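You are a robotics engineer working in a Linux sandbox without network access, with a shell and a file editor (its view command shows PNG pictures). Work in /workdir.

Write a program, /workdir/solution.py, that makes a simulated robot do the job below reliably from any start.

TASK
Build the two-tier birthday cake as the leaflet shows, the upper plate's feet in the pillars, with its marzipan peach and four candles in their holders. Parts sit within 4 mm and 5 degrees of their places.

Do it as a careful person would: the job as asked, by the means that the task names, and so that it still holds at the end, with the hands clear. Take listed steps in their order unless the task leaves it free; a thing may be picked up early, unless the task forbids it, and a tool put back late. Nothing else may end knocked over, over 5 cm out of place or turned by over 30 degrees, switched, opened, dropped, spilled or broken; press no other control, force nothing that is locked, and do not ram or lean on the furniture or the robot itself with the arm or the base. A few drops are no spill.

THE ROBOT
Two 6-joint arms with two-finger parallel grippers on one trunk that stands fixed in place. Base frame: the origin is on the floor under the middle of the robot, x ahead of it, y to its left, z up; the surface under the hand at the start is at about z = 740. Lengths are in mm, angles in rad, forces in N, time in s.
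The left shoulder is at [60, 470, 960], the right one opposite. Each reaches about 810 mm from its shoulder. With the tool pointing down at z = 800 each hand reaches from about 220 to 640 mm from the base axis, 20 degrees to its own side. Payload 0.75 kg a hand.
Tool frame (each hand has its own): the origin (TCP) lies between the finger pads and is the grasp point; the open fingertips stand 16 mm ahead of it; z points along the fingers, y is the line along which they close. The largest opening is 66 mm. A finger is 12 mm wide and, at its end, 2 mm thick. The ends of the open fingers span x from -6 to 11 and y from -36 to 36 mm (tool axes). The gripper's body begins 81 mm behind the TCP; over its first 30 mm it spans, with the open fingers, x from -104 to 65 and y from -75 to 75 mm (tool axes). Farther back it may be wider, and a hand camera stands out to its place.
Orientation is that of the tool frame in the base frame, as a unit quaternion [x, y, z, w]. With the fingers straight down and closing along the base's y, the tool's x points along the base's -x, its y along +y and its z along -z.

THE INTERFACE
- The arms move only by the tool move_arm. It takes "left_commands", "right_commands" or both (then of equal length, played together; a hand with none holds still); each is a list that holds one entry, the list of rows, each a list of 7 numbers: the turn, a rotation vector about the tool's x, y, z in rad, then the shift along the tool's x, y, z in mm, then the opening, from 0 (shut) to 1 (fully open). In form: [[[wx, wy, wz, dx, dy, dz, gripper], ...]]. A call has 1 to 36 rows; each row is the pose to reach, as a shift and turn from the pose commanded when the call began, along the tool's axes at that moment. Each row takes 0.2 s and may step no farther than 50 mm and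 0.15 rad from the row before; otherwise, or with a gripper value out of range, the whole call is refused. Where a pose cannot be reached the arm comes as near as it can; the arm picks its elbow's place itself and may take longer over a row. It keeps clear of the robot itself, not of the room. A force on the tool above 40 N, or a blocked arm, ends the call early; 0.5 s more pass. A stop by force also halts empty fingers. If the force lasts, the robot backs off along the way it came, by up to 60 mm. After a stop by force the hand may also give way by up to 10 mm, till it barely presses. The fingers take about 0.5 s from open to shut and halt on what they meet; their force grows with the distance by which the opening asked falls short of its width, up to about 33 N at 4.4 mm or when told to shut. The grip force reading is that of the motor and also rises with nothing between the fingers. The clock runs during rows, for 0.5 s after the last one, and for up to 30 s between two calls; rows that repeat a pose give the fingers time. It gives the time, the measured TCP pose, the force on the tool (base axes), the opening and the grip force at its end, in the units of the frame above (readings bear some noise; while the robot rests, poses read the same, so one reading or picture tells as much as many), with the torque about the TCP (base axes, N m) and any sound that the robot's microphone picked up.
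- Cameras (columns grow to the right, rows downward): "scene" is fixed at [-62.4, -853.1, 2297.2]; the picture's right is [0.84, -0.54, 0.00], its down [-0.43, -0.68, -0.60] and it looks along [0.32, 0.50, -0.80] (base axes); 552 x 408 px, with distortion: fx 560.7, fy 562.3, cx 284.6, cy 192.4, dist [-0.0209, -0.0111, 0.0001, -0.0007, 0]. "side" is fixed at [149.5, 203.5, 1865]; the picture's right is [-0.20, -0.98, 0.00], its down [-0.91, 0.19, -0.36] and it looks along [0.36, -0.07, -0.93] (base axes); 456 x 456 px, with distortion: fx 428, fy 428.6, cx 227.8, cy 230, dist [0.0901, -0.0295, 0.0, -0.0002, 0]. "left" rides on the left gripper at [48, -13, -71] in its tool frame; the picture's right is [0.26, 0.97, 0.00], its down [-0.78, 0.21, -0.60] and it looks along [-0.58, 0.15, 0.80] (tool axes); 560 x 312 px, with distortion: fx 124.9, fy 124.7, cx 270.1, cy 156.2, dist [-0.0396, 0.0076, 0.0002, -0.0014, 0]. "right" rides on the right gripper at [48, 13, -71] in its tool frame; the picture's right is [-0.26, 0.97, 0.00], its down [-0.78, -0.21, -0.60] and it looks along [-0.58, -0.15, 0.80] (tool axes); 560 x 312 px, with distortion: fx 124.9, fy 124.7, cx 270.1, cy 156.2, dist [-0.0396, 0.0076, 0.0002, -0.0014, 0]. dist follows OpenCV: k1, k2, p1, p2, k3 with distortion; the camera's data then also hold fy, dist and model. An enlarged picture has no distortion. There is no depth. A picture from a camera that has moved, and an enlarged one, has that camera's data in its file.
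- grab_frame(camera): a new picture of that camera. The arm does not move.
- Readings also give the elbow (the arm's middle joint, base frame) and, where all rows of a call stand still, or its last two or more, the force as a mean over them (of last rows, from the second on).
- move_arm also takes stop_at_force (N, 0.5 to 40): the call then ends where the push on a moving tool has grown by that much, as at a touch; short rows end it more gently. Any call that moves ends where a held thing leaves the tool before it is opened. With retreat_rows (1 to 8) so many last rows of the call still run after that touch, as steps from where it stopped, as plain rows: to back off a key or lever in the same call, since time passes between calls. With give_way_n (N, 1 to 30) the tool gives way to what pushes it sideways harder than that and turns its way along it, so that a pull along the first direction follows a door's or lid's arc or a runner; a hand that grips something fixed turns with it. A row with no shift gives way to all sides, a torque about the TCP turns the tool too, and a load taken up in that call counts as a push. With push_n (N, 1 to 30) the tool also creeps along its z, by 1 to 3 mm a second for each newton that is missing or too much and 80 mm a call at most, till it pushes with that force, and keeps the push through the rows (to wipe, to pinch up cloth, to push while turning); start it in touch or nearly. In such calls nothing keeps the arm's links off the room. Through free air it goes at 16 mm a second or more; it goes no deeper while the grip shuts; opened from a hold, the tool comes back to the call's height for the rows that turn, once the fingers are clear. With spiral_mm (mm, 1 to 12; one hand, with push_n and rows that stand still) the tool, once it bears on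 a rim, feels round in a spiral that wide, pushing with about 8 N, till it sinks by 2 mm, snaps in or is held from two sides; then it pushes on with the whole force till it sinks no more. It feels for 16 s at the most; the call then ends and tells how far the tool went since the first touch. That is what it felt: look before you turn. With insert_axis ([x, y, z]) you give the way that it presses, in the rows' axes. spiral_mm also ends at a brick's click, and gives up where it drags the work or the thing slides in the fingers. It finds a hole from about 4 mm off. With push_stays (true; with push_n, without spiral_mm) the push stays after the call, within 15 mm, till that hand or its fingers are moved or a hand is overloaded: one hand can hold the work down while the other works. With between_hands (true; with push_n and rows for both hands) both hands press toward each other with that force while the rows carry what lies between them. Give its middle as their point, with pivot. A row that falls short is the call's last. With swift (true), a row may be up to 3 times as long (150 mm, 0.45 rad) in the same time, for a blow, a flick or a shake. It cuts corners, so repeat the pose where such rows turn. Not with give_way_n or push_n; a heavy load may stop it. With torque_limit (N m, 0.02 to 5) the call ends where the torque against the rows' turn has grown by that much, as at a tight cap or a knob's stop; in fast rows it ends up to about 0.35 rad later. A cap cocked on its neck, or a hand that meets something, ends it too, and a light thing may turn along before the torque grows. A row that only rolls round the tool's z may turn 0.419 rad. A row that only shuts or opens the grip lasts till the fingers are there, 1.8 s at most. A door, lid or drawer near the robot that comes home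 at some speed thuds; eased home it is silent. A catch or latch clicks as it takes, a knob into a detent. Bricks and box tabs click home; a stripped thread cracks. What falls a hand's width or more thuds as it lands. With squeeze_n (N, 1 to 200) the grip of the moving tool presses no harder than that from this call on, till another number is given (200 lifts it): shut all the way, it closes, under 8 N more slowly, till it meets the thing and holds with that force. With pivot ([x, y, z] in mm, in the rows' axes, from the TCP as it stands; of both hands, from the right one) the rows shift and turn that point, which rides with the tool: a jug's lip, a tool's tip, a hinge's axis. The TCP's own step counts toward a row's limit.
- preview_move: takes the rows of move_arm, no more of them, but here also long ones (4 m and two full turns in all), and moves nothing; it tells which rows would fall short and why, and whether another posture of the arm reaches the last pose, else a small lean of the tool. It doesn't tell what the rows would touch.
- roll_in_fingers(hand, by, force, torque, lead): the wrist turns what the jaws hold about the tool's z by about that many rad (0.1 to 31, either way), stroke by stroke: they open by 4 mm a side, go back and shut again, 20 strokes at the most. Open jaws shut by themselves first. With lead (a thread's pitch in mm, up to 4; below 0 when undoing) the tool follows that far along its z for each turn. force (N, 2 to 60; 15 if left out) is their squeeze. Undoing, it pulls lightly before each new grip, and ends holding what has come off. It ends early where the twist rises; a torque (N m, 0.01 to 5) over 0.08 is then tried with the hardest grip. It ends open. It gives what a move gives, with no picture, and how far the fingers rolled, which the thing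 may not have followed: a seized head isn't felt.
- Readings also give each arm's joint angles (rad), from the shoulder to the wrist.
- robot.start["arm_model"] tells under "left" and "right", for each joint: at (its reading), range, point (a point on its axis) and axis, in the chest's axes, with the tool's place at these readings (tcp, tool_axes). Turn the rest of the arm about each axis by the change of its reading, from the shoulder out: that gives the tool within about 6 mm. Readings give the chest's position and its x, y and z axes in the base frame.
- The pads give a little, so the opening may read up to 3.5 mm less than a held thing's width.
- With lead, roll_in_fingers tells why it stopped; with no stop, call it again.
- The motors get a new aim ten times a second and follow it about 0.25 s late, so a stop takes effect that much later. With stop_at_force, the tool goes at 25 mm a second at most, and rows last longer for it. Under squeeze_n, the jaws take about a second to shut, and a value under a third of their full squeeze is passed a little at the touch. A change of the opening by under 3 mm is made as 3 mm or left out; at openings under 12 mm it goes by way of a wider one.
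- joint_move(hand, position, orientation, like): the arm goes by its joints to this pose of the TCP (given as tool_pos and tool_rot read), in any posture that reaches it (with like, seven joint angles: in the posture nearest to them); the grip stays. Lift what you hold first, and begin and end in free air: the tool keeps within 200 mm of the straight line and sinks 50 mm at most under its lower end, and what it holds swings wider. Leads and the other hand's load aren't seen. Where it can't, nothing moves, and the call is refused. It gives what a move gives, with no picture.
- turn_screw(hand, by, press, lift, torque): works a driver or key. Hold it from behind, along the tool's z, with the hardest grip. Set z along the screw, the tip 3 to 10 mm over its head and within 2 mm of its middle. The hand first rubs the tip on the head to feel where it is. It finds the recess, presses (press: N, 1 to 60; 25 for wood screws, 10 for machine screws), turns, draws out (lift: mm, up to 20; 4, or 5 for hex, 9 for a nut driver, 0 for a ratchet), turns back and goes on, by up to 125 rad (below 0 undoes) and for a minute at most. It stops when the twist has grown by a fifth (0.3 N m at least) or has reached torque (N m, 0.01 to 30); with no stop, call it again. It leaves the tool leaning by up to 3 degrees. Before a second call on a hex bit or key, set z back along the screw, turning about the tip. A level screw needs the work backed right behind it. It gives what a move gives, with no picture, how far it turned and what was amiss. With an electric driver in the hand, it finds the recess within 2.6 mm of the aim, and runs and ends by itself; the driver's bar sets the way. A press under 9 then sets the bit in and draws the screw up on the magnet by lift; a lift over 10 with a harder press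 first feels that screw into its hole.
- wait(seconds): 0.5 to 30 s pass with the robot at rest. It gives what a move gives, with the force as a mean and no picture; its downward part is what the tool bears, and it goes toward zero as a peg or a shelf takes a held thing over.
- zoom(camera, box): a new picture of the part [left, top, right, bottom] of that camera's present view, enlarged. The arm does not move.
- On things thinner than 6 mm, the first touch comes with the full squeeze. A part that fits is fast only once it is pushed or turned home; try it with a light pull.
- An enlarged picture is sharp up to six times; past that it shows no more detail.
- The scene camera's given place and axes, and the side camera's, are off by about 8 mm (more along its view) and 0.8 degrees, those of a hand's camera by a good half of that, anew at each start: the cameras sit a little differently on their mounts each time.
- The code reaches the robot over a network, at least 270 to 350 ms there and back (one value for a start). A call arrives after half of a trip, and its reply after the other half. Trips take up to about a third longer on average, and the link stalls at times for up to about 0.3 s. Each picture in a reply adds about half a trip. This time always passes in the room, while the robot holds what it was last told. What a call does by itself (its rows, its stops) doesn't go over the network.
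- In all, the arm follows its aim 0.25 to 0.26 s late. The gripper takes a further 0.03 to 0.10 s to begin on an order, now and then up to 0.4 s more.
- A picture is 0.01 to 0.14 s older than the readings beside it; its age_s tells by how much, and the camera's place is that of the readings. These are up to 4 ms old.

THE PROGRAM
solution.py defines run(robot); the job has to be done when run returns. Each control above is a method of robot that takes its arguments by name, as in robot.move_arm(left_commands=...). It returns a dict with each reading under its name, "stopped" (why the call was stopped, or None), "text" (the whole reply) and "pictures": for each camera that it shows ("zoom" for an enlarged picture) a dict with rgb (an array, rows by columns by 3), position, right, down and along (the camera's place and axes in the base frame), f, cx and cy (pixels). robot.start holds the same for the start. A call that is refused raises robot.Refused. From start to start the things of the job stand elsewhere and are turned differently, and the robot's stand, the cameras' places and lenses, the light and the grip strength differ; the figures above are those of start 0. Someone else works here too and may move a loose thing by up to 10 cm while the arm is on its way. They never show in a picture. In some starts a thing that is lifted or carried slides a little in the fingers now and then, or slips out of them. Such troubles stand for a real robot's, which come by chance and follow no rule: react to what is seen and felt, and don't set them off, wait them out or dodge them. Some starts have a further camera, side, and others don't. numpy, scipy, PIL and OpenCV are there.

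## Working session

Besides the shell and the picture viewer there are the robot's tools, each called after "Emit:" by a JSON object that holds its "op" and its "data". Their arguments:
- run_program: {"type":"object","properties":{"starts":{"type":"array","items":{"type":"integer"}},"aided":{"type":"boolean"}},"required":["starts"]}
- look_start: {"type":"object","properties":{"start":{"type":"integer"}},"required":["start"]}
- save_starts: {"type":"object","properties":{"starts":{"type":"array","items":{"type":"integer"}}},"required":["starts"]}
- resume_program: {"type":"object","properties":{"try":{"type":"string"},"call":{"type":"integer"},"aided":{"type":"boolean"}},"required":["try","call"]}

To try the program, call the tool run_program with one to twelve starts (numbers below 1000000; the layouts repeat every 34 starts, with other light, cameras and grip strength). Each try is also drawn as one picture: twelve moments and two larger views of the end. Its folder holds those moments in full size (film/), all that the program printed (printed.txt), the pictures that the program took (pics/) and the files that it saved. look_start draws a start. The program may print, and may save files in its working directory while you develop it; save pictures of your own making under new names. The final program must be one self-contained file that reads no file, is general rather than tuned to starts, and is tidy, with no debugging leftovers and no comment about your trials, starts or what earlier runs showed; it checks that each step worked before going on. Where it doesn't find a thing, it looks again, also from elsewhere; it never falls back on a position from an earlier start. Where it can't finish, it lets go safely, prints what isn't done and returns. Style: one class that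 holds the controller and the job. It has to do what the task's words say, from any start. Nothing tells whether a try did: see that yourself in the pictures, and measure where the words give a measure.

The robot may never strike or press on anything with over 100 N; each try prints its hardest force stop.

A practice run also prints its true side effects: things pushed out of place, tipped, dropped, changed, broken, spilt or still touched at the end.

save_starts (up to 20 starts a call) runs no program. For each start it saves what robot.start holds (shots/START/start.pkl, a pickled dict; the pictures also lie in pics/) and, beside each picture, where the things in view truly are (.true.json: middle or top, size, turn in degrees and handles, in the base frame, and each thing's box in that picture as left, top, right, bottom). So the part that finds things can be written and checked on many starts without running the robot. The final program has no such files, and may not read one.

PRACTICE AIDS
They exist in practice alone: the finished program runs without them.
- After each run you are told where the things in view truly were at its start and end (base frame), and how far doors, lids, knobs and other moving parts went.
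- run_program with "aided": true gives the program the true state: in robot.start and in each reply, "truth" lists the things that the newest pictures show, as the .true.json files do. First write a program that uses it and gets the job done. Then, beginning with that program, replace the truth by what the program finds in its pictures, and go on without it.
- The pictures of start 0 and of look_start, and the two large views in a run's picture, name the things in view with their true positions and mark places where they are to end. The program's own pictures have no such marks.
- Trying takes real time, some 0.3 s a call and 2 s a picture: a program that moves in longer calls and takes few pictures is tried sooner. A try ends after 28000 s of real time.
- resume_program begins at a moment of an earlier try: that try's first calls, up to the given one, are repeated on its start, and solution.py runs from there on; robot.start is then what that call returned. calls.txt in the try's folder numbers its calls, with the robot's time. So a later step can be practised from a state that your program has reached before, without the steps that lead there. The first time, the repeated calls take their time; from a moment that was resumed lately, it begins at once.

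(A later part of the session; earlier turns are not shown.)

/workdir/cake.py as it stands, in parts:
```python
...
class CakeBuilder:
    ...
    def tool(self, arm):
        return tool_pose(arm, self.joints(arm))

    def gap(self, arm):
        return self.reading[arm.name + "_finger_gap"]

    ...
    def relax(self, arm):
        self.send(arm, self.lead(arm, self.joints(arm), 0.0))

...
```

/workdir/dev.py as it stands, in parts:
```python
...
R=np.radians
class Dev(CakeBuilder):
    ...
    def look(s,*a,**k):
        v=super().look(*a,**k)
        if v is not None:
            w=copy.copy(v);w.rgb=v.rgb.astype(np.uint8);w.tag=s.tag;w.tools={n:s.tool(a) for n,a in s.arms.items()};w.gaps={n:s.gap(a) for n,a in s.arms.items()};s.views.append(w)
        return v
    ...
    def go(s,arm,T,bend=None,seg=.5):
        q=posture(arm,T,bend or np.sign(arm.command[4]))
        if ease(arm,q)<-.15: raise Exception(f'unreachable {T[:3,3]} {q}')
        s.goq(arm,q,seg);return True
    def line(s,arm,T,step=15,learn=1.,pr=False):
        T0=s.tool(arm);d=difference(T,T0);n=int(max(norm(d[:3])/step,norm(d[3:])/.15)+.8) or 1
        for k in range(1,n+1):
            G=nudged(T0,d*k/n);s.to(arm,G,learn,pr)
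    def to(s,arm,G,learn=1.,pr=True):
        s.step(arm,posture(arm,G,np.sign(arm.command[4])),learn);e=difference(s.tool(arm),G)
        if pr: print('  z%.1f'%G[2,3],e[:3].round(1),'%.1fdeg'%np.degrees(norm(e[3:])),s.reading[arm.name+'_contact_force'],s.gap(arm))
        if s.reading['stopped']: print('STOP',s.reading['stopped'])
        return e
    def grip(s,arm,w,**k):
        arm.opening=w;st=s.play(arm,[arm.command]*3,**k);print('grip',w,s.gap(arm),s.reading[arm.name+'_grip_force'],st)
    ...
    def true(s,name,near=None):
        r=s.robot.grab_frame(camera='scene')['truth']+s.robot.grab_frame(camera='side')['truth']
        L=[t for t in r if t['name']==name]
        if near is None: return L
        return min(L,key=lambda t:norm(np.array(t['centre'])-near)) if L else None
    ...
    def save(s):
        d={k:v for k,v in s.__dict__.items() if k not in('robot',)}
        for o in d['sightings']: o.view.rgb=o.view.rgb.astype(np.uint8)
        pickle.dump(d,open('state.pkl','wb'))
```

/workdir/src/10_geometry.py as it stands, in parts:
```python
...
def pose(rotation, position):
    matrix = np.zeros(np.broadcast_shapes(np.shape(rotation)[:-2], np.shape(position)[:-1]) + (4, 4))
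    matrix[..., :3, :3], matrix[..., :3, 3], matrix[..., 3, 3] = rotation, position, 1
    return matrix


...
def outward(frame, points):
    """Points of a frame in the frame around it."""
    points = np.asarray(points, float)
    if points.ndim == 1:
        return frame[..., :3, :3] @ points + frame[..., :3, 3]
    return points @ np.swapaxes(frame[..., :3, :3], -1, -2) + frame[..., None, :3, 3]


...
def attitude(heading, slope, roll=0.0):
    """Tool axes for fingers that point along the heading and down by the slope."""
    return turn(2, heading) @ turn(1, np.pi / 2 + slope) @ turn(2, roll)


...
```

```bash
cd /workdir && cat show.py mont.py truth.py off.py build.py; ls runs; ls runs/023*; cat runs/023*/printed.txt | tail -40; head -50 summ.txt
```

```text
from off import *
s=load(sys.argv[1]+'_*');tags=sys.argv[4:]
V=[(i,v) for i,v in enumerate(s.views) if (v.tag in tags or str(i) in tags or (not tags and v.tag!='cal'))]
mont([v.rgb[:,:,::-1].astype(np.uint8).copy() for i,v in V],int(sys.argv[2]),h=int(sys.argv[3]),labels=[f'{i} {v.tag} {v.camera}' for i,v in V])
import sys,cv2,numpy as np
def mont(ims,cols,out='v.png',h=None,labels=None):
    ims=[cv2.imread(i) if isinstance(i,str) else i for i in ims]
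    if h: ims=[cv2.resize(i,(int(i.shape[1]*h/i.shape[0]),h),interpolation=cv2.INTER_AREA if h<i.shape[0] else cv2.INTER_CUBIC) for i in ims]
    H=max(i.shape[0] for i in ims);W=max(i.shape[1] for i in ims)
    rows=(len(ims)+cols-1)//cols
    M=np.zeros((rows*H,cols*W,3),np.uint8)
    for k,i in enumerate(ims):
        M[k//cols*H:k//cols*H+i.shape[0],k%cols*W:k%cols*W+i.shape[1]]=i
        if labels: cv2.putText(M,labels[k],(k%cols*W+3,k//cols*H+14),0,0.5,(0,255,255),1)
    cv2.imwrite(out,M)
if __name__=='__main__':
    fs=sys.argv[3:]
    mont(fs,int(sys.argv[1]),h=int(sys.argv[2]) or None,labels=[f.split('/')[-1][:-4] for f in fs])
import json,glob,numpy as np
def truth(s):
    th={}
    for f in glob.glob(f'/workdir/shots/{s%34}/pics/*.true.json'):
        for t in json.load(open(f))['things']: th[(t['name'],tuple(t['centre']))]=t
    return list(th.values())
from dev import *
from mont import mont
import glob
def load(run):
    d=pickle.load(open(glob.glob(f'/workdir/runs/{run}/state.pkl')[0],'rb'))
    s=Dev.__new__(Dev);s.__dict__.update(d)
    for v in s.views: v.rgb=v.rgb.astype(np.float32)
    return s
def planeview(v,O,U,V,ur,vr,k,step,gamma=1):
    a,b=np.meshgrid(np.arange(*ur,1/k),np.arange(*vr,1/k))
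    uv=project(v,O+a[...,None]*U+b[...,None]*V).astype(np.float32)
    im=cv2.remap((255*(v.rgb[:,:,::-1]/255)**gamma).astype(np.uint8),uv[...,0],uv[...,1],cv2.INTER_CUBIC)
    for x in range(int(np.ceil(ur[0]/step))*step,ur[1],step): c=int(round((x-ur[0])*k));im[::5,c]=(0,255,255);cv2.putText(im,str(x),(c,im.shape[0]-3),0,.35,(0,255,255))
    for y in range(int(np.ceil(vr[0]/step))*step,vr[1],step): r=int(round((y-vr[0])*k));im[r,::5]=(0,255,255);cv2.putText(im,str(y),(0,r),0,.35,(0,255,255))
    return im
import glob,sys
t=''.join(open(f).read() for f in sorted(glob.glob('/workdir/src/*.py')))
open('/workdir/cake.py','w').write(t)
compile(t,'cake.py','exec')
003_start6
004_start6
005_start13
005_start20
005_start6
006_start13
006_start20
007_start20
008_start20
009_start13
009_start20
010_start20
011_start20
012_start13
012_start20
013_start13
014_start13
015_start13
016_start13
017_start13
018_start13
019_start13
020_start13
021_start13
022_start13
023_start13
calls.txt
film
film.png
pics
printed.txt
solution.py
state.pkl
grip 66 65.9 0.1 None
[597.0, 428.0, 805.0] 0 -90.0 0.1
[594.0, 427.0, 805.0] 0 -90.0 0.2
  z812.0 [-0.  -0.9 -0. ] 0.2deg [-9.4, 2.0, 7.7] 65.9
  z812.0 [-0.6 -1.  -1.1] 0.3deg [-9.8, 1.7, 7.0] 65.9
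  z812.0 [-0.6 -0.4 -1.1] 0.4deg [-10.7, 0.6, 8.1] 65.9
  z812.0 [ 0.2  0.3 -0.3] 0.1deg [-9.4, -0.1, 7.0] 65.9
[{'name': 'wooden riser', 'centre': [603.0, 429.0, 763.0], 'size': [84.0, 84.0, 45.0], 'yaw': -92.0, 'tilt': 0, 'foot_top_z': [740.0, 785.0]}, {'name': 'wooden riser', 'centre': [603.0, 429.0, 763.0], 'size': [84.0, 84.0, 45.0], 'yaw': -93.0, 'tilt': 0, 'foot_top_z': [740.0, 785.0]}]
[597.0, 428.0, 805.0] 0 -91.0 0.0
  z814.6 [ 0.4 -0.   1.4] 0.1deg [6.3, -0.4, 2.9] 65.9
grip 55 55.0 0.6 None
  z811.7 [-0.1 -1.  -0.4] 0.4deg [-7.1, 3.9, 9.4] 55.0
grip 50 49.3 0.7 None
[599.0, 428.0, 806.0] 3 -90.0 0.7
  z817.8 [ 0.6 -0.1  1.1] 0.3deg [7.3, -2.9, -7.0] 49.3
1.1
  z821.3 [-0.2 -0.3 -1.7] 0.6deg [4.1, 1.0, 5.4] 49.6
1.1
  z825.7 [-0.9 -1.6 -2.2] 0.6deg [-7.0, 0.4, 7.3] 50.2
1.8
  z832.2 [-0.   0.9  0.9] 0.4deg [-3.4, 1.7, -7.3] 49.3
0.5
  z848.2 [0.6 0.  2.1] 0.3deg [7.6, -0.7, -13.5] 49.0
0.1
  z868.2 [ 0.  -0.5  1. ] 0.4deg [7.2, -2.6, -12.1] 49.0
0.1
[685.0, 429.0, 785.0] 22 -96.0 0.1
[685.0, 429.0, 785.0] 22 -96.0 0.0
== 0 True [ -62.4 -853.1 2297.2] 560.7 (408, 552, 3) [ 149.5  203.5 1865. ] 124.9 (312, 560, 3) [314.8, 162.9, 1092.7] [340.5, -95.3, 981.8] [0.2, -0.2, 960.1] [60.0, 470.0, 0.0]
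    birthday candle [6.0, 6.0, 60.0] 523,-86,776 y-85 t0
    cake pillar [21.0, 21.0, 114.0] 474,350,803 y-91 t0 | 473,300,803 y-91 t0 | 524,349,803 y-91 t0 | 523,299,803 y-91 t0
    candle block [230.0, 90.0, 26.0] 506,-175,753 y-85 t0
    candle holder [15.0, 15.0, 31.0] 516,-359,748 y93 t90 | 598,-310,748 y-40 t90 | 440,-15,748 y86 t90 | 658,-225,748 y80 t90
    large cake [230.0, 230.0, 82.0] 579,80,781 y-90 t0
    marzipan peach [26.0, 26.0, 42.0] 377,-230,749 y159 t71
    pillar block [100.0, 100.0, 40.0] 499,324,760 y-91 t0
    small cake [146.0, 146.0, 57.0] 703,450,804 y-64 t0
== 1 True [ 665.4 -537.7 1599. ] 397.7 (408, 552, 3) [ 220.4  311.5 1811.5] 124.9 (312, 560, 3) [339.9, 98.4, 981.7] [373.4, -188.2, 1026.2] [0.1, -0.1, 959.9] [60.0, 470.0, 0.0]
    birthday candle [6.0, 6.0, 60.0] 509,-163,776 y-90 t0 | 509,-208,776 y-90 t0 | 509,-253,776 y-90 t0 | 509,-298,776 y-90 t0
    cake pillar [21.0, 21.0, 114.0] 415,265,803 y-91 t0 | 415,215,803 y-91 t0 | 465,264,803 y-91 t0 | 465,214,803 y-91 t0
    candle holder [15.0, 15.0, 31.0] 556,-305,748 y139 t90 | 396,-166,748 y23 t90 | 536,-131,748 y68 t90 | 550,-177,748 y1 t90
    large cake [230.0, 230.0, 82.0] 529,30,781 y-90 t0
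    marzipan peach [26.0, 26.0, 42.0] 418,-196,755 y-115 t111
    pillar block [100.0, 100.0, 40.0] 440,239,760 y-91 t0
    small cake [146.0, 146.0, 57.0] 473,388,804 y-83 t0
== 2 True [   95.6 -1519.   1758.4] 560.7 (408, 552, 3) [ 7.0080e+02 -2.0000e-01  1.8898e+03] 124.9 (312, 560, 3) [336.6, 108.9, 982.1] [372.6, -189.8, 983.0] [0.0, -0.1, 960.1] [60.0, 470.0, 0.0]
    birthday candle [6.0, 6.0, 60.0] 383,-165,776 y-77 t0 | 394,-209,776 y-77 t0 | 404,-253,776 y-77 t0 | 414,-297,776 y-77 t0
    cake pillar [21.0, 21.0, 114.0] 388,261,803 y-101 t0 | 378,212,803 y-101 t0 | 437,252,803 y-101 t0 | 427,203,803 y-101 t0
    candle block [230.0, 90.0, 26.0] 379,-256,753 y-77 t0
    candle holder [15.0, 15.0, 31.0] 346,-391,748 y-38 t90 | 584,-203,748 y17 t90 | 559,-368,748 y78 t90 | 515,-431,748 y157 t90
    marzipan peach [26.0, 26.0, 42.0] 482,-502,749 y24 t71
    pillar block [100.0, 100.0, 40.0] 407,232,760 y-101 t0
    small cake [146.0, 146.0, 57.0] 485,409,804 y-117 t0
== 3 True [ -430.3 -1107.7  1857.6] 560.7 (408, 552, 3) [ 195.4  142.8 1824.5] 124.9 (312, 560, 3) [320.8, 150.8, 1049.2] [358.3, -216.1, 1044.7] [-0.2, -0.0, 959.9] [60.0, 470.0, 0.0]
    birthday candle [6.0, 6.0, 60.0] 509,-207,776 y-90 t0 | 509,-252,776 y-90 t0 | 509,-297,776 y-90 t0
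    cake pillar [21.0, 21.0, 114.0] 460,267,803 y-96 t0 | 455,218,803 y-96 t0 | 510,262,803 y-96 t0 | 504,212,803 y-96 t0
    candle block [230.0, 90.0, 26.0] 484,-250,753 y-90 t0
    candle holder [15.0, 15.0, 31.0] 546,-238,747 y81 t90 | 605,-262,748 y-36 t90 | 393,-233,748 y175 t90 | 418,-156,747 y-169 t90
    large cake [230.0, 230.0, 82.0] 529,30,781 y-90 t0
    marzipan peach [26.0, 26.0, 42.0] 417,-236,749 y-163 t71
    pillar block [100.0, 100.0, 40.0] 482,240,760 y-96 t0
    small cake [146.0, 146.0, 57.0] 665,276,804 y-70 t0
== 4 True [-158.6 -863.7 1670.6] 560.7 (408, 552, 3) [ 707.2   29.4 1832.5] 124.9 (312, 560, 3) [323.5, 145.1, 1038.8] [388.4, -155.4, 982.6] [0.0, 0.0, 960.0] [60.0, 470.0, 0.0]
    birthday candle [6.0, 6.0, 60.0] 456,-90,776 y-75 t0 | 468,-134,776 y-75 t0 | 480,-177,776 y-75 t0 | 491,-221,776 y-75 t0
    cake pillar [21.0, 21.0, 114.0] 430,341,803 y-124 t0 | 402,299,803 y-124 t0 | 471,313,803 y-124 t0 | 443,271,803 y-124 t0
    candle block [230.0, 90.0, 26.0] 455,-181,753 y-75 t0
    candle holder [15.0, 15.0, 31.0] 533,-289,748 y-74 t90 | 424,-282,748 y-177 t90 | 569,-339,748 y-137 t90 | 398,-329,748 y-15 t90
    large cake [230.0, 230.0, 82.0] 529,80,781 y-90 t0
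    marzipan peach [26.0, 26.0, 42.0] 536,-387,749 y-35 t71
    small cake [146.0, 146.0, 57.0] 662,294,804 y-87 t0
== 5 True [   5.5 -673.  1931.8] 560.7 (408, 552, 3) [ 461.4   86.  1927.6] 124.9 (312, 560, 3) [296.4, 193.9, 1099.3] [342.4, -89.9, 1038.3] [0.2, -0.2, 960.1] [60.0, 470.0, 0.0]
    birthday candle [6.0, 6.0, 60.0] 526,-7,776 y-69 t0 | 542,-49,776 y-69 t0 | 557,-91,776 y-69 t0 | 573,-133,776 y-69 t0
    cake pillar [21.0, 21.0, 114.0] 505,402,803 y-105 t0 | 492,353,803 y-105 t0 | 554,389,803 y-105 t0 | 541,341,803 y-105 t0
    candle block [230.0, 90.0, 26.0] 533,-97,753 y-69 t0
    candle holder [15.0, 15.0, 31.0] 421,-250,748 y-75 t90 | 372,204,748 y39 t90 | 367,-118,748 y66 t90 | 442,15,755 y-134 t180
    large cake [230.0, 230.0, 82.0] 529,180,781 y-90 t0
    marzipan peach [26.0, 26.0, 42.0] 367,152,749 y12 t71
    small cake [146.0, 146.0, 57.0] 491,524,804 y-92 t0
```

View /workdir/start0/pics/000_scene.png

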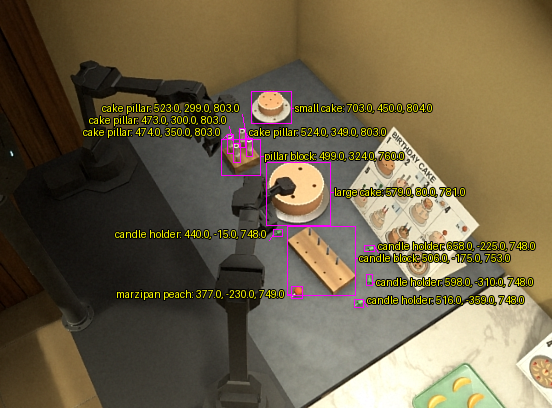

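```bash
cd /workdir && python3 show.py 023 3 380; for r in 017 018 019 020 021 022; do echo == $r; sed -n 4,30p runs/${r}_start13/solution.py | cut -c1-220; done
```

```text
== 017
    s=Dev(robot,'016_start13');a=s.L
    try:
        print(a.lowest,a.highest)
        C=s.places['small cake'][:3,3].copy();C[2]=786;h=R(10);d=attitude(h,0)[:,2];P=C-57*d
        def at(P,h,sl): A=attitude(h,R(sl),R(90));return pose(A,P-A@[3.3,0,15])
        s.tag='plate'
        def pics(Q): s.look('left',Q+[0,0,20],50);s.look('scene',Q,60)
        s.go(a,shifted(s.tool(a),[0,0,60]));s.go(a,at(P+[-30,0,190],h,23),-1);s.grip(a,30);s.go(a,at(P-30*d+[0,0,40],h,23));print(a.command)
        s.to(a,at(P-30*d+[0,0,15],h,23),1,0);s.to(a,at(P-25*d+[0,0,3],h,23),1,0);s.to(a,at(P-10*d,h,23),1,0);s.to(a,at(P,h,23));s.relax(a);pics(C)
        s.grip(a,0);print(s.true('small cake'));pics(C)
        for z,sl in ((7,19),(14,15),(22,10),(32,5),(45,0),(60,-5),(80,-5)): s.to(a,at(P+[0,0,z],h,sl))
        print(s.true('small cake'));pics(C+[0,0,80])
        s.go(a,at(P+[0,0,170],h,-5),seg=.15);L=np.array([580,26.6,960]);h2=R(0);P2=L-57*attitude(h2,0)[:,2];s.go(a,at(P2,h2,-5),seg=.15);s.relax(a);print(s.true('small cake'),a.command)
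        s.go(s.R,pose(attitude(R(55),R(25)),[520,-110,930]));s.relax(s.R);s.look('right',L,60);s.look('right',P2,20);pics(L)
        robot.wait(seconds=20);print(s.true('small cake'));robot.wait(seconds=.5)
    finally: s.save()
== 018
    s=Dev(robot,'016_start13');a=s.L;a.opening=30
    try:
        s.relax(a)
        C=s.places['small cake'][:3,3].copy();C[2]=785;h=R(10);d=attitude(h,0)[:,2];P=C-60*d
        def at(P,h,sl): A=attitude(h,R(sl),R(90));return pose(A,P-A@[3.3,0,15])
        s.tag='plate'
        s.to(a,at(P-10*d,h,23),1,0);s.to(a,at(P,h,23));s.relax(a)
        s.grip(a,0,squeeze_n=4);s.look('scene',C,60)
        for z,sl in ((7,19),(14,15),(22,10),(32,5),(45,0)): s.to(a,at(P+[0,0,z],h,sl))
        for f in (4,6,8,11,14,18,30):
            s.grip(a,0,squeeze_n=f);s.tag=str(f);s.look('scene',C+[0,0,55],60);print(s.true('small cake',C))
    finally: s.save()
== 019
    s=Dev(robot,'016_start13');a=s.L;a.opening=30
    try:
        s.relax(a)
        C=s.places['small cake'][:3,3].copy();C[2]=787;h=R(5);d=attitude(h,0)[:,2];P=C-53*d
        def at(P,h,sl,g): A=attitude(h,R(sl),R(90));return pose(A,P-A@[3.3,g/2,15.3])
        s.tag='plate'
        s.to(a,at(P-16*d+[0,0,2],h,28,12),1,0);s.grip(a,18,squeeze_n=3);s.to(a,at(P-7*d+[0,0,1],h,28,12));s.to(a,at(P,h,28,12));s.relax(a)
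        s.look('scene',C,60);s.look('left',P,15)
        s.grip(a,0,squeeze_n=3);s.look('scene',C,60);s.look('left',P,15)
        for z,sl in ((7,22),(14,16),(20,10),(24,4),(28,-3),(32,-8)): s.to(a,at(P+[0,0,z],h,sl,max(3,s.gap(a)-2)));print(s.reading['left_grip_force'])
        for f in (3,5,6,7,8,10,12,14):
            s.grip(a,0,squeeze_n=f);s.tag=str(f);s.look('scene',C+[0,0,35],60);t=s.true('small cake',C);print(t['centre'],t['tilt'])
    finally: s.save()
== 020
    s=Dev(robot,'016_start13');a=s.L;a.opening=30
    try:
        s.relax(a)
        C=s.places['small cake'][:3,3].copy();C[2]=784;h=R(5);F=pose(turn(2,h),C);s.F=F
        def at(r,al,sl,g,up=0):
            B=F@pose(np.eye(3),[28,0,0])@pose(turn(1,R(al)),[0,0,0])@pose(np.eye(3),[-28,0,0])
            A=attitude(h,R(sl),R(90));return pose(A,outward(B,[-r,0,4+up])-A@[3.3,g/2,15.3])
        s.tag='plate';P=outward(F,[-50,0,4])
        def tr(): t=s.true('small cake',C);print(t['centre'],t['tilt'],s.reading['left_grip_force'])
        s.to(a,at(68,0,27,17,2),1,0);s.grip(a,17);s.to(a,at(58,0,27,17,1.5),1,0);s.to(a,at(49,0,27,17,1.5))
        for al,sl,up in ((3,23,4),(6,19,7),(9,15,10),(11,12,12)): s.to(a,at(49,al,sl,17,up))
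        tr();s.look('left',outward(s.tool(a),[3,0,10]),15);s.look('scene',C,60)
        s.to(a,at(48,13.5,12,17,13));s.relax(a);s.grip(a,5);tr();s.look('left',outward(s.tool(a),[3,0,10]),15);s.look('scene',C,60)
        P=outward(s.tool(a),[3.3,0,15])
        def at2(z,sl): A=attitude(h,R(sl),R(90));return pose(A,P+[0,0,z]-A@[3.3,0,15])
        for z,sl in ((6,8),(12,4),(18,0),(25,-4),(40,-6),(60,-6)): s.to(a,at2(z,sl));print(s.reading['left_grip_force'])
        tr();s.look('left',outward(s.tool(a),[3,0,10]),15);s.look('scene',C+[0,0,80],60)
        s.go(a,at2(150,-6),seg=.15);L=np.array([580,26.6,940]);A=attitude(0,R(-6),R(90));s.go(a,pose(A,L-A@[3.3,0,63]),seg=.15);s.relax(a);tr()
        q=s.joints(a);f=[]
        for k in (1,-1,1,-1): s.step(a,q+k*.015,0);f.append(robot.wait(seconds=.5)['left_contact_force'])
        print(f,np.mean(f,0));s.relax(a);tr();s.look('scene',L,60);s.look('left',outward(s.tool(a),[3,0,10]),15);robot.wait(seconds=.5)
    finally: s.save()
== 021
    s=Dev(robot,'016_start13');a=s.L;a.opening=30
    try:
        s.relax(a)
        C=s.places['small cake'][:3,3].copy();C[2]=788;h=R(5);d=attitude(h,0)[:,2];P=C-54*d
        def at(P,h,sl,g): A=attitude(h,R(sl),R(90));return pose(A,P-A@[3.3,g/2,15.3])
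        def top():
            v=s.look('scene',C+[0,0,20],60);p=find_holes(v,s.places['small cake'],3.9)
            return len(p),on_plane(v,p.mean(0),C,unit((C-v.pose[:3,3])*[1,1,0]))[2].round(1)
        s.to(a,at(P-16*d+[0,0,2],h,26,12),1,0);s.grip(a,18,squeeze_n=3);s.to(a,at(P-7*d+[0,0,1],h,26,12),1,0);s.to(a,at(P,h,26,12));s.relax(a)
        print(top())
        for f in (2,4,5,6,7,8,9,10):
            s.tag=str(f);s.grip(a,0,squeeze_n=f);x=top();s.grip(a,18);print(f,x,top())
        s.to(a,at(P-30*d,h,26,12),1,0);robot.wait(seconds=3);print(top())
    finally: s.save()
== 022
    s=Dev(robot,'016_start13');a=s.L;a.opening=30
    try:
        s.relax(a)
        C=s.places['small cake'][:3,3].copy();C[2]=784;h=R(5);d=attitude(h,0)[:,2]
        def at(r,z,sl,g): A=attitude(h,R(sl),R(90));return pose(A,C-r*d+[0,0,z]-A@[3.3,-g/2,15.3])
        def tr(): t=s.true('small cake',C);print(t['centre'],t['tilt'],t['yaw'],s.reading['left_grip_force'])
        def pic(): s.look('scene',outward(s.tool(a),[0,0,0]),80)
        s.tag='p';s.line(a,at(85,-5,20,30),20);s.grip(a,66,squeeze_n=5)
        for r in (85,70,55,42): s.to(a,at(r,-7,9,66),1,0)
        s.to(a,at(33,-7,9,66));tr();pic()
        s.to(a,at(33,1,9,66));tr();s.to(a,at(41,1,9,66),1,0);s.to(a,at(49,1,9,66));tr();s.to(a,at(49,-8,9,66),1,0);tr()
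        s.to(a,at(40,-8,9,66),1,0);s.to(a,at(31,-8,9,66));tr();pic();s.to(a,at(31,-3,7,66));s.relax(a);s.grip(a,52);tr();pic()
        for z,sl in ((8,4),(12,1),(17,-2),(24,-4),(40,-5),(60,-5)): s.to(a,at(31,z,sl,52));print(s.reading['left_grip_force'])
        tr();pic();s.look('left')
        s.go(a,at(31,150,-5,52),seg=.12);L=np.array([580,26.6,925]);A=attitude(R(5),R(-3),R(90));s.go(a,pose(A,L-A@[3.3,-26,31]),seg=.12);s.relax(a);tr();pic();s.look('left');robot.wait(seconds=.5)
    finally: s.save()
```

View /workdir/v.png

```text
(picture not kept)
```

```bash
cd /workdir && cat > solution.py <<'EOF'
import sys,os; sys.path.insert(0,'/workdir')
from dev import *
def run(robot):
    s=Dev(robot,'016_start13');a=s.L;a.opening=30
    try:
        s.relax(a)
        C=s.places['small cake'][:3,3].copy();C[2]=784;h=R(5);d=attitude(h,0)[:,2]
        def at(r,z,sl,g): A=attitude(h,R(sl),R(90));return pose(A,C-r*d+[0,0,z]-A@[3.3,-g/2,15.3])
        def tr(): t=s.true('small cake',C);print(t['centre'],t['size'],t['tilt'],t['yaw'],s.reading['left_grip_force'],s.gap(a))
        def pic(): s.look('scene',outward(s.tool(a),[0,0,20]),70)
        s.tag='p';s.line(a,at(85,-5,20,30),20);s.grip(a,66,squeeze_n=8)
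        for r in (85,70,55,42,33): s.to(a,at(r,-7,9,66),1,0)
        s.to(a,at(33,-5,6,66));s.relax(a);s.grip(a,56);s.to(a,at(33,-2,6,56));s.relax(a);tr()
        for g in (52,48.5,45): s.grip(a,g)
        tr();pic()
        for z,sl in ((8,3),(12,1),(17,-1),(22,-3)): s.to(a,at(33,z,sl,45));tr()
        pic();robot.wait(seconds=15);tr();robot.wait(seconds=15);tr();pic();s.look('left')
        for z,sl in ((17,-1),(12,1),(8,3),(4,6)): s.to(a,at(33,z,sl,45))
        s.relax(a);s.grip(a,66);tr();pic();robot.wait(seconds=.5)
    finally: s.save()
EOF
```

```text
(no output)
```

Emit:
{"op": "resume_program", "data": {"try": "017_start13", "call": 312, "aided": true}}

```text
start 13: the program ran to its end; ended at 567 s after 63 calls; force stops 0; side effects: none; picture: runs/024_start13/film.png
truly, at the start (base frame, mm): cake pillar middle [533.0, 293.0, 803.0], turned -102.0 degrees; cake pillar middle [523.0, 244.0, 803.0], turned -102.0 degrees; cake pillar middle [582.0, 282.0, 803.0], turned -102.0 degrees; cake pillar middle [572.0, 233.0, 803.0], turned -102.0 degrees; small cake middle [599.0, 428.0, 804.0], turned -91.0 degrees; candle holder middle [643.0, -231.0, 748.0], turned 145.0 degrees; birthday candle middle [569.0, -138.0, 776.0], turned -92.0 degrees; candle holder middle [527.0, -414.0, 748.0], turned 98.0 degrees; birthday candle middle [567.0, -183.0, 776.0], turned -92.0 degrees; candle holder middle [562.0, -422.0, 748.0], turned 116.0 degrees; birthday candle middle [565.0, -228.0, 776.0], turned -92.0 degrees; candle holder middle [457.0, -389.0, 748.0], turned 93.0 degrees; birthday candle middle [564.0, -273.0, 776.0], turned -92.0 degrees; marzipan peach middle [386.0, -246.0, 749.0], turned 137.0 degrees; large cake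 middle [579.0, 30.0, 781.0], turned -90.0 degrees; pillar block middle [552.0, 263.0, 760.0], turned -102.0 degrees
truly, at the end (base frame, mm): cake pillar middle [622.0, -14.0, 815.0], turned -97.0 degrees; cake pillar middle [623.0, 72.0, 815.0], turned -95.0 degrees; cake pillar middle [539.0, 72.0, 815.0], turned -97.0 degrees; cake pillar middle [537.0, -13.0, 815.0], turned -90.0 degrees; small cake middle [663.0, 438.0, 789.0], turned -89.0 degrees; candle holder middle [643.0, -231.0, 748.0], turned 145.0 degrees; birthday candle middle [569.0, -138.0, 776.0], turned -92.0 degrees; candle holder middle [527.0, -414.0, 748.0], turned 98.0 degrees; birthday candle middle [567.0, -183.0, 776.0], turned -92.0 degrees; candle holder middle [562.0, -422.0, 748.0], turned 116.0 degrees; birthday candle middle [565.0, -228.0, 776.0], turned -92.0 degrees; candle holder middle [457.0, -389.0, 748.0], turned 93.0 degrees; birthday candle middle [564.0, -273.0, 776.0], turned -92.0 degrees; marzipan peach middle [386.0, -246.0, 749.0], turned 137.0 degrees; wooden riser middle [599.0, 428.0, 763.0], turned -91.0 degrees; pillar block middle [552.0, 262.0, 760.0], turned -101.0 degrees
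grip 66 65.9 0.1 None
  z813.4 [ 0.9 -1.5  0.8] 0.3deg [-5.3, 2.2, 8.8] 65.9
grip 56 56.3 0.3 None
  z811.4 [-0.3 -0.1 -0.4] 0.1deg [7.1, -1.0, 3.9] 56.0
[598.0, 429.0, 805.0] [146.0, 146.0, 57.0] 0 -92.0 0.0 56.0
grip 52 52.2 0.2 None
grip 48.5 48.6 0.9 None
grip 45 45.1 2.3 stopped in row 3 (left hand): the held thing left the tool; the commanded pose is now the measured one
[601.0, 429.0, 805.0] [146.0, 146.0, 57.0] 4 -92.0 2.3 45.1
  z815.3 [-0.9  1.1 -2.6] 0.5deg [-6.9, 2.2, 8.2] 45.4
[600.0, 429.0, 806.0] [146.0, 146.0, 57.0] 5 -93.0 2.6 45.4
  z818.8 [-0.4  0.  -2.1] 0.5deg [-7.6, 3.2, 7.8] 45.8
[602.0, 428.0, 807.0] [146.0, 146.0, 57.0] 10 -92.0 3.2 45.8
  z823.2 [0.6 0.5 0.5] 0.2deg [-1.2, 1.6, -1.1] 44.2
STOP stopped (left hand): the held thing left the tool; the commanded pose is now the measured one
[605.0, 429.0, 812.0] [146.0, 146.0, 57.0] 17 -92.0 0.4 44.2
  z827.7 [ 0.3 -0.5  1.7] 0.3deg [-2.9, 2.9, 7.0] 44.2
[635.0, 433.0, 803.0] [146.0, 146.0, 57.0] 23 -88.0 0.9 44.2
[663.0, 438.0, 789.0] [146.0, 146.0, 57.0] 26 -89.0 0.9 44.2
[663.0, 438.0, 789.0] [146.0, 146.0, 57.0] 26 -89.0 0.9 44.2
  z823.2 [-0.3 -0.2  2. ] 0.3deg [6.4, -1.6, -14.3] 44.2
  z818.8 [-0.3  2.2  0.5] 0.5deg [-6.0, 0.9, -7.9] 44.2
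  z815.3 [ 0.2 -0.8  0.4] 0.3deg [6.4, -1.3, -14.2] 44.2
  z812.0 [-0.2  0.1  0.2] 0.2deg [7.3, -2.5, -13.9] 44.2
grip 66 65.9 0.1 None
[663.0, 438.0, 789.0] [146.0, 146.0, 57.0] 26 -89.0 0.1 65.9
```

```bash
cd /workdir && python3 show.py 024 2 500 0 1
```

```text
(no output)
```

View /workdir/v.png

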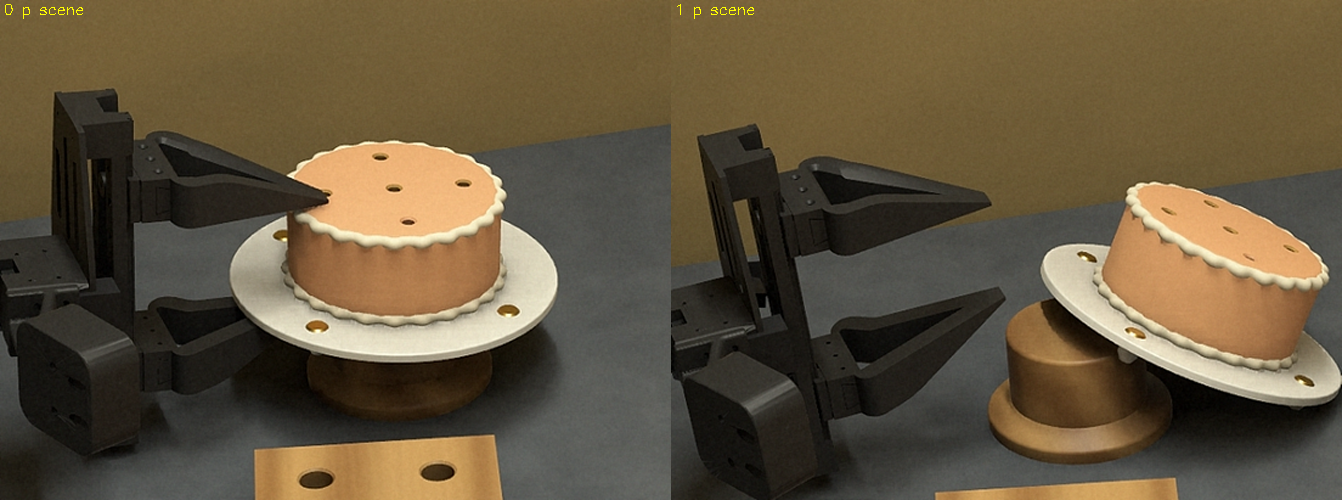

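```bash
cd /workdir && cat > solution.py <<'EOF'
import sys,os; sys.path.insert(0,'/workdir')
from dev import *
def run(robot):
    s=Dev(robot,'016_start13');a=s.L;a.opening=30
    try:
        s.relax(a)
        C=s.places['small cake'][:3,3].copy();C[2]=784;h=R(5);d=attitude(h,0)[:,2]
        def at(r,z,sl,g): A=attitude(h,R(sl),R(90));return pose(A,C-r*d+[0,0,z]-A@[3.3,-g/2,15.3])
        def tr(): t=s.true('small cake',C);print(t['centre'],t['size'],t['tilt'],t['yaw'],s.reading['left_grip_force'],s.gap(a))
        def pic(): s.look('scene',outward(s.tool(a),[0,0,20]),70)
        s.tag='p';s.line(a,at(85,-5,20,30),20);s.grip(a,66,squeeze_n=8)
        for r in (85,70,55,42,32): s.to(a,at(r,-7,9,66),1,0)
        for k in range(2):
            s.to(a,at(31,-5,6,66));s.relax(a);s.grip(a,56);s.to(a,at(31,-3,7,56));s.relax(a);tr()
            for g in (50,45): s.grip(a,g)
            tr();pic()
            if k: break
            for r in (38,45,52): s.to(a,at(r,2,7,45));tr()
            s.relax(a);s.grip(a,62);tr()
            for r in (42,32): s.to(a,at(r,-7,7,62),1,0)
        for z,sl in ((8,3),(12,1),(17,-1),(22,-3)): s.to(a,at(31,z,sl,45));tr()
        pic();robot.wait(seconds=15);tr();robot.wait(seconds=15);tr();pic();s.look('left')
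        s.go(a,at(29,150,-3,45),seg=.12);L=np.array([580,26.6,905]);A=attitude(R(5),R(-3),R(90));s.go(a,pose(A,L+[0,0,30]-A@[3.3,-23,27]),seg=.12);s.relax(a);tr();pic();s.look('left');robot.wait(seconds=.5)
    finally: s.save()
EOF
```

```text
(no output)
```

Emit:
{"op": "resume_program", "data": {"try": "017_start13", "call": 312, "aided": true}}

```text
start 13: the program ran to its end; ended at 606 s after 102 calls; force stops 0; side effects: pc upper is still touched; picture: runs/025_start13/film.png
truly, at the start (base frame, mm): cake pillar middle [533.0, 293.0, 803.0], turned -102.0 degrees; cake pillar middle [523.0, 244.0, 803.0], turned -102.0 degrees; cake pillar middle [582.0, 282.0, 803.0], turned -102.0 degrees; cake pillar middle [572.0, 233.0, 803.0], turned -102.0 degrees; small cake middle [599.0, 428.0, 804.0], turned -91.0 degrees; candle holder middle [643.0, -231.0, 748.0], turned 145.0 degrees; birthday candle middle [569.0, -138.0, 776.0], turned -92.0 degrees; candle holder middle [527.0, -414.0, 748.0], turned 98.0 degrees; birthday candle middle [567.0, -183.0, 776.0], turned -92.0 degrees; candle holder middle [562.0, -422.0, 748.0], turned 116.0 degrees; birthday candle middle [565.0, -228.0, 776.0], turned -92.0 degrees; candle holder middle [457.0, -389.0, 748.0], turned 93.0 degrees; birthday candle middle [564.0, -273.0, 776.0], turned -92.0 degrees; marzipan peach middle [386.0, -246.0, 749.0], turned 137.0 degrees; large cake middle [579.0, 30.0, 781.0], turned -90.0 degrees; pillar block middle [552.0, 263.0, 760.0], turned -102.0 degrees
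truly, at the end (base frame, mm): cake pillar middle [622.0, -14.0, 815.0], turned -97.0 degrees; cake pillar middle [623.0, 72.0, 815.0], turned -95.0 degrees; cake pillar middle [539.0, 72.0, 815.0], turned -97.0 degrees; cake pillar middle [537.0, -13.0, 815.0], turned -90.0 degrees; small cake middle [584.0, 32.0, 952.0], turned -91.0 degrees; candle holder middle [643.0, -231.0, 748.0], turned 145.0 degrees; birthday candle middle [569.0, -138.0, 776.0], turned -92.0 degrees; candle holder middle [527.0, -414.0, 748.0], turned 98.0 degrees; birthday candle middle [567.0, -183.0, 776.0], turned -92.0 degrees; candle holder middle [562.0, -422.0, 748.0], turned 116.0 degrees; birthday candle middle [565.0, -228.0, 776.0], turned -92.0 degrees; candle holder middle [457.0, -389.0, 748.0], turned 93.0 degrees; birthday candle middle [564.0, -273.0, 776.0], turned -92.0 degrees; marzipan peach middle [386.0, -246.0, 749.0], turned 137.0 degrees; large cake middle [580.0, 29.0, 781.0], turned -91.0 degrees; pillar block middle [552.0, 262.0, 760.0], turned -101.0 degrees
grip 66 65.9 0.1 None
  z813.4 [ 0.8 -1.   1.2] 0.3deg [-7.0, 3.9, 9.4] 65.9
grip 56 57.3 1.0 None
  z810.7 [-0.3  1.4 -0.4] 0.2deg [4.9, -1.7, -4.9] 57.3
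[599.0, 429.0, 805.0] [146.0, 146.0, 57.0] 0 -92.0 0.0 57.3
grip 50 50.6 0.5 None
grip 45 44.5 1.8 stopped in row 3 (left hand): the held thing left the tool; the commanded pose is now the measured one
[601.0, 429.0, 804.0] [146.0, 146.0, 57.0] 3 -92.0 1.8 44.5
  z810.2 [0.2 1.  0.8] 0.6deg [10.2, -1.0, -13.4] 44.5
[595.0, 427.0, 805.0] [146.0, 146.0, 57.0] 3 -92.0 1.9 44.5
  z810.2 [ 0.7 -1.2  2. ] 0.5deg [8.3, -1.0, -6.0] 44.8
[589.0, 425.0, 805.0] [146.0, 146.0, 57.0] 4 -91.0 2.3 44.8
  z810.2 [0.2 0.6 0. ] 0.2deg [8.7, -1.3, -13.0] 44.8
[583.0, 426.0, 805.0] [146.0, 146.0, 57.0] 3 -92.0 2.8 44.8
grip 62 61.8 0.1 None
[582.0, 426.0, 805.0] [146.0, 146.0, 57.0] 0 -92.0 0.1 61.8
  z813.4 [0.3 0.8 1.2] 0.4deg [-6.7, 3.6, 9.4] 61.8
grip 56 56.6 0.9 None
  z810.7 [-0.5 -0.5  0.4] 0.2deg [5.0, -2.9, -9.1] 56.3
[581.0, 426.0, 805.0] [146.0, 146.0, 57.0] 0 -91.0 0.0 56.3
grip 50 50.6 0.2 None
grip 45 44.8 1.9 stopped in row 3 (left hand): the held thing left the tool; the commanded pose is now the measured one
[584.0, 426.0, 805.0] [146.0, 146.0, 57.0] 3 -91.0 1.9 44.8
  z815.3 [ 0.  -0.2 -2.4] 0.6deg [-6.6, 2.6, 8.5] 44.8
[584.0, 425.0, 808.0] [146.0, 146.0, 57.0] 3 -91.0 2.7 44.8
  z818.8 [-0.4 -0.6 -2.2] 0.2deg [-3.1, 0.1, 6.3] 44.8
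[583.0, 426.0, 813.0] [146.0, 146.0, 57.0] 1 -91.0 2.6 44.8
  z823.2 [-0.4  1.3 -2. ] 0.5deg [1.5, 1.4, 3.1] 44.8
[582.0, 428.0, 819.0] [146.0, 146.0, 57.0] 1 -91.0 2.3 44.8
  z827.7 [-0.1 -2.1  1.1] 0.5deg [-5.4, 1.2, 7.9] 44.8
[582.0, 424.0, 828.0] [146.0, 146.0, 57.0] 3 -92.0 2.7 44.8
[583.0, 423.0, 828.0] [146.0, 146.0, 57.0] 3 -92.0 2.7 44.8
[583.0, 423.0, 827.0] [146.0, 146.0, 57.0] 3 -92.0 2.7 44.8
[583.0, 32.0, 951.0] [146.0, 146.0, 57.0] 2 -91.0 2.7 44.8
```

```bash
cd /workdir
python3 show.py 025 3 400; tail -3 runs/025*/calls.txt
```

```text
412 604.0 s zoom
413 604.5 s grab_frame
414 606.1 s wait
```

View /workdir/v.png

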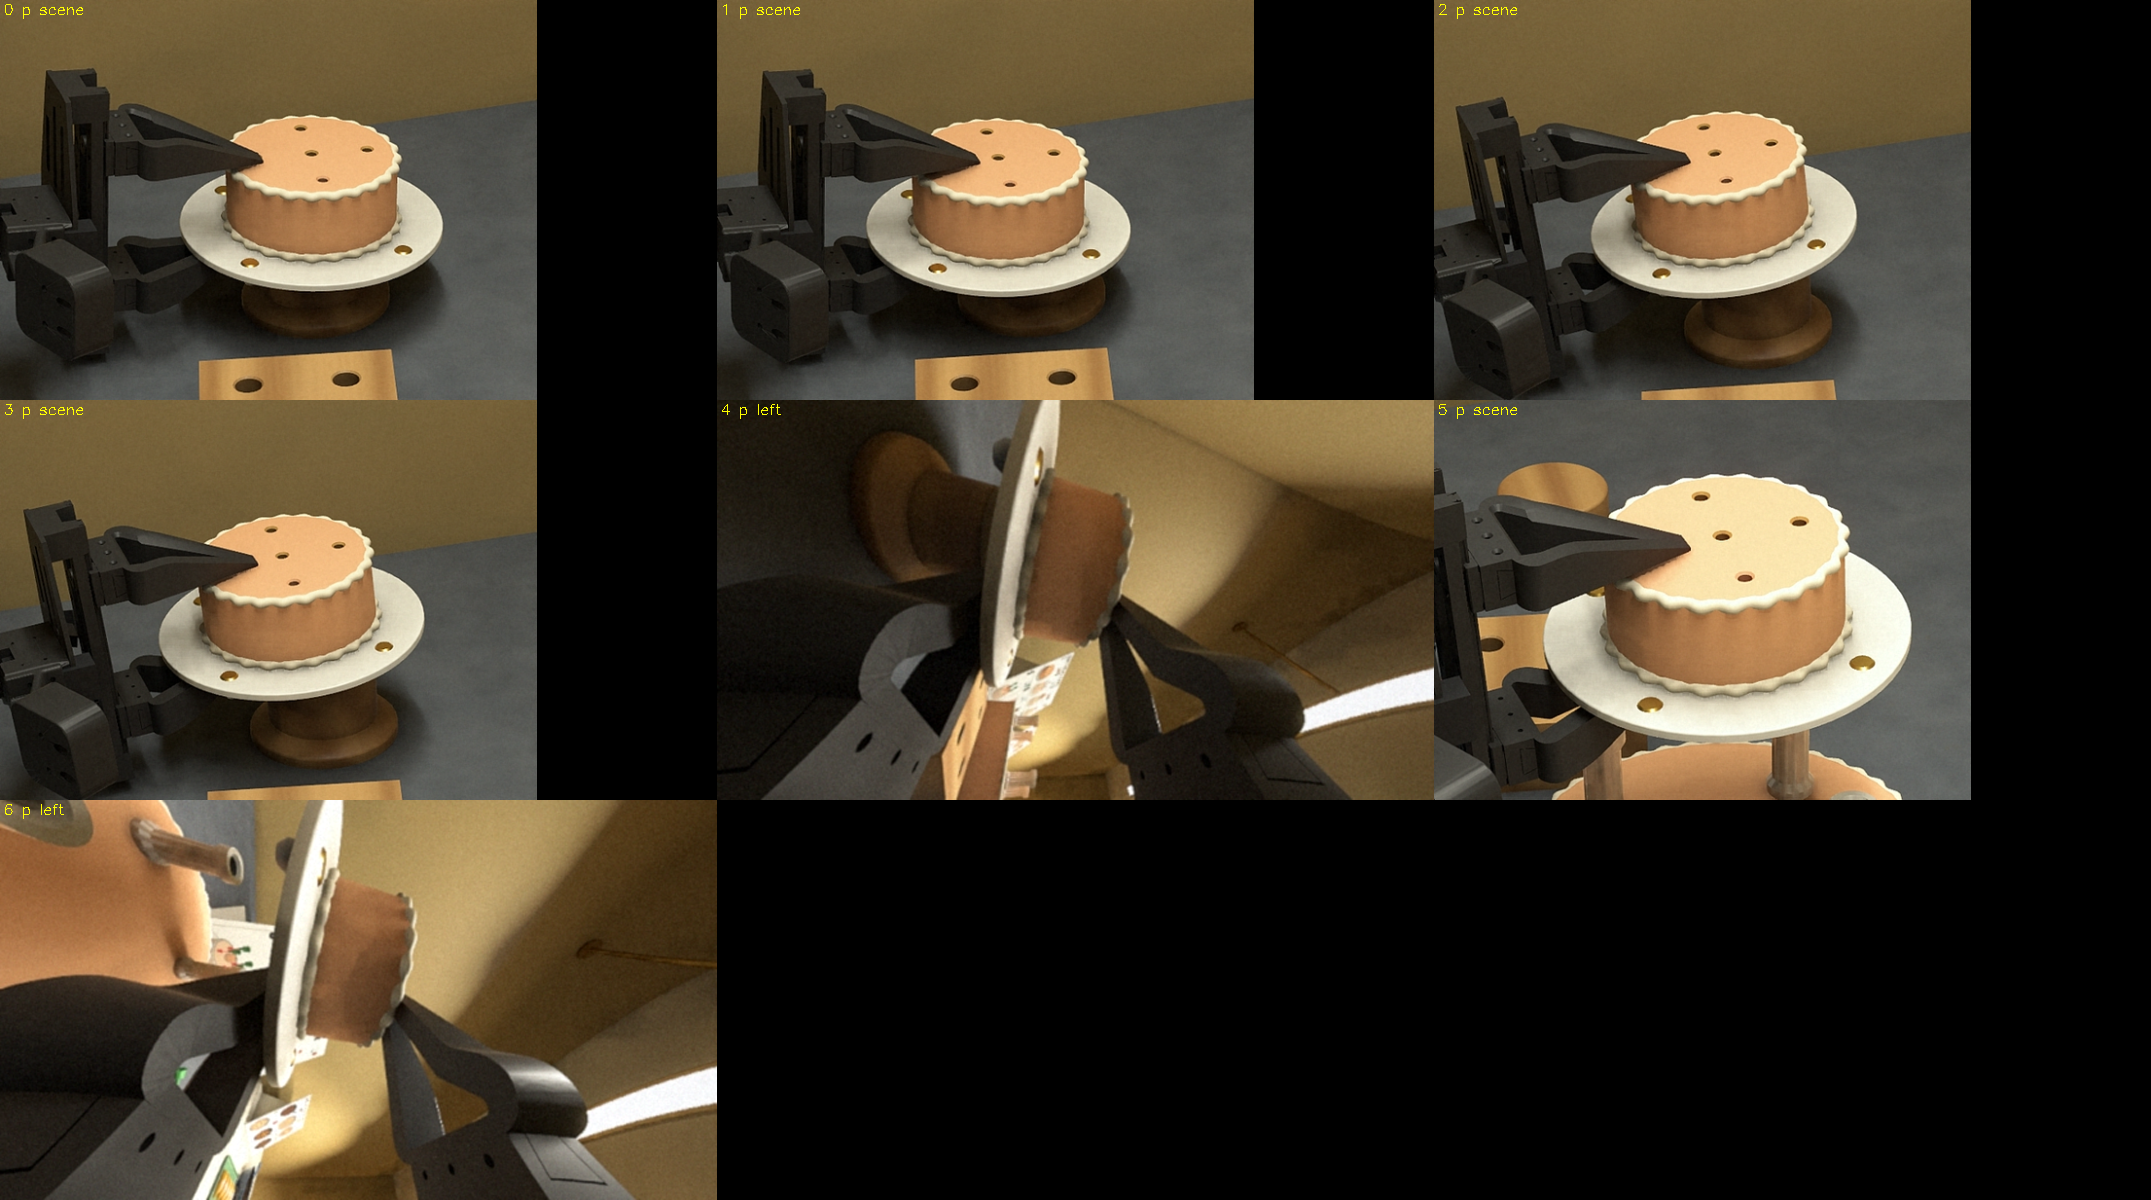

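```bash
cd /workdir && cat > solution.py <<'EOF'
import sys,os; sys.path.insert(0,'/workdir')
from dev import *
def run(robot):
    s=Dev(robot,'025_start13');a=s.L;b=s.R
    try:
        def tr(): t=s.true('small cake',np.array([580,30,900]));print(t['centre'],t['tilt'],t['yaw'],t['foot_top_z'],s.reading['left_grip_force'],s.gap(a));return t
        def pic(): s.look('left',[600,-10,872],50);s.look('right',[580,27,872],70)
        s.tag='p'
        s.go(b,pose(attitude(R(60),R(25)),[520,-130,900]));s.relax(b)
        P=np.array([580,26.6,890]);A=attitude(R(5.3),R(-5.3),R(90))
        def at(P): return pose(A,P-A@[3.3,-23,30])
        s.line(a,at(P));t=tr();P[:2]+=np.array([580.25,29.25])-t['centre'][:2];P[2]=884;s.to(a,at(P));tr();pic()
        for z in (880,876,873,870): P[2]=z;s.to(a,at(P));tr()
        pic();s.relax(a);s.grip(a,60);tr();pic();s.line(a,at(P-[75,7,0]),15);tr();pic()
        s.line(a,at(P-[100,0,-40]),30);s.go(a,at(P-[150,-150,-120]));s.go(a,s.park['left'],1)
        print(s.true('cake pillar'),s.true('large cake'))
        s.go(b,pose(attitude(R(20),R(70)),[430,-300,950]))
        for n,Q,yaw in (('holder',[457,-391.6,747],93),('peach',[386,-248.6,750],137)):
            s.tag=n
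            for h,sl,ro,z in ((20,70,0,30),(20,90,0,30),(20,90,90,30),(20,90,-90,30),(20,60,0,50)):
                s.go(b,pose(attitude(R(h),R(sl),R(ro)),np.add(Q,[0,0,z])));s.relax(b);s.look('right',Q,20)
            s.look('scene',Q,20);s.look('side',Q,20)
            s.go(b,pose(attitude(R(20),R(70)),[430,-300,900]))
        robot.wait(seconds=.5)
    finally: s.save()
EOF
```

```text
(no output)
```

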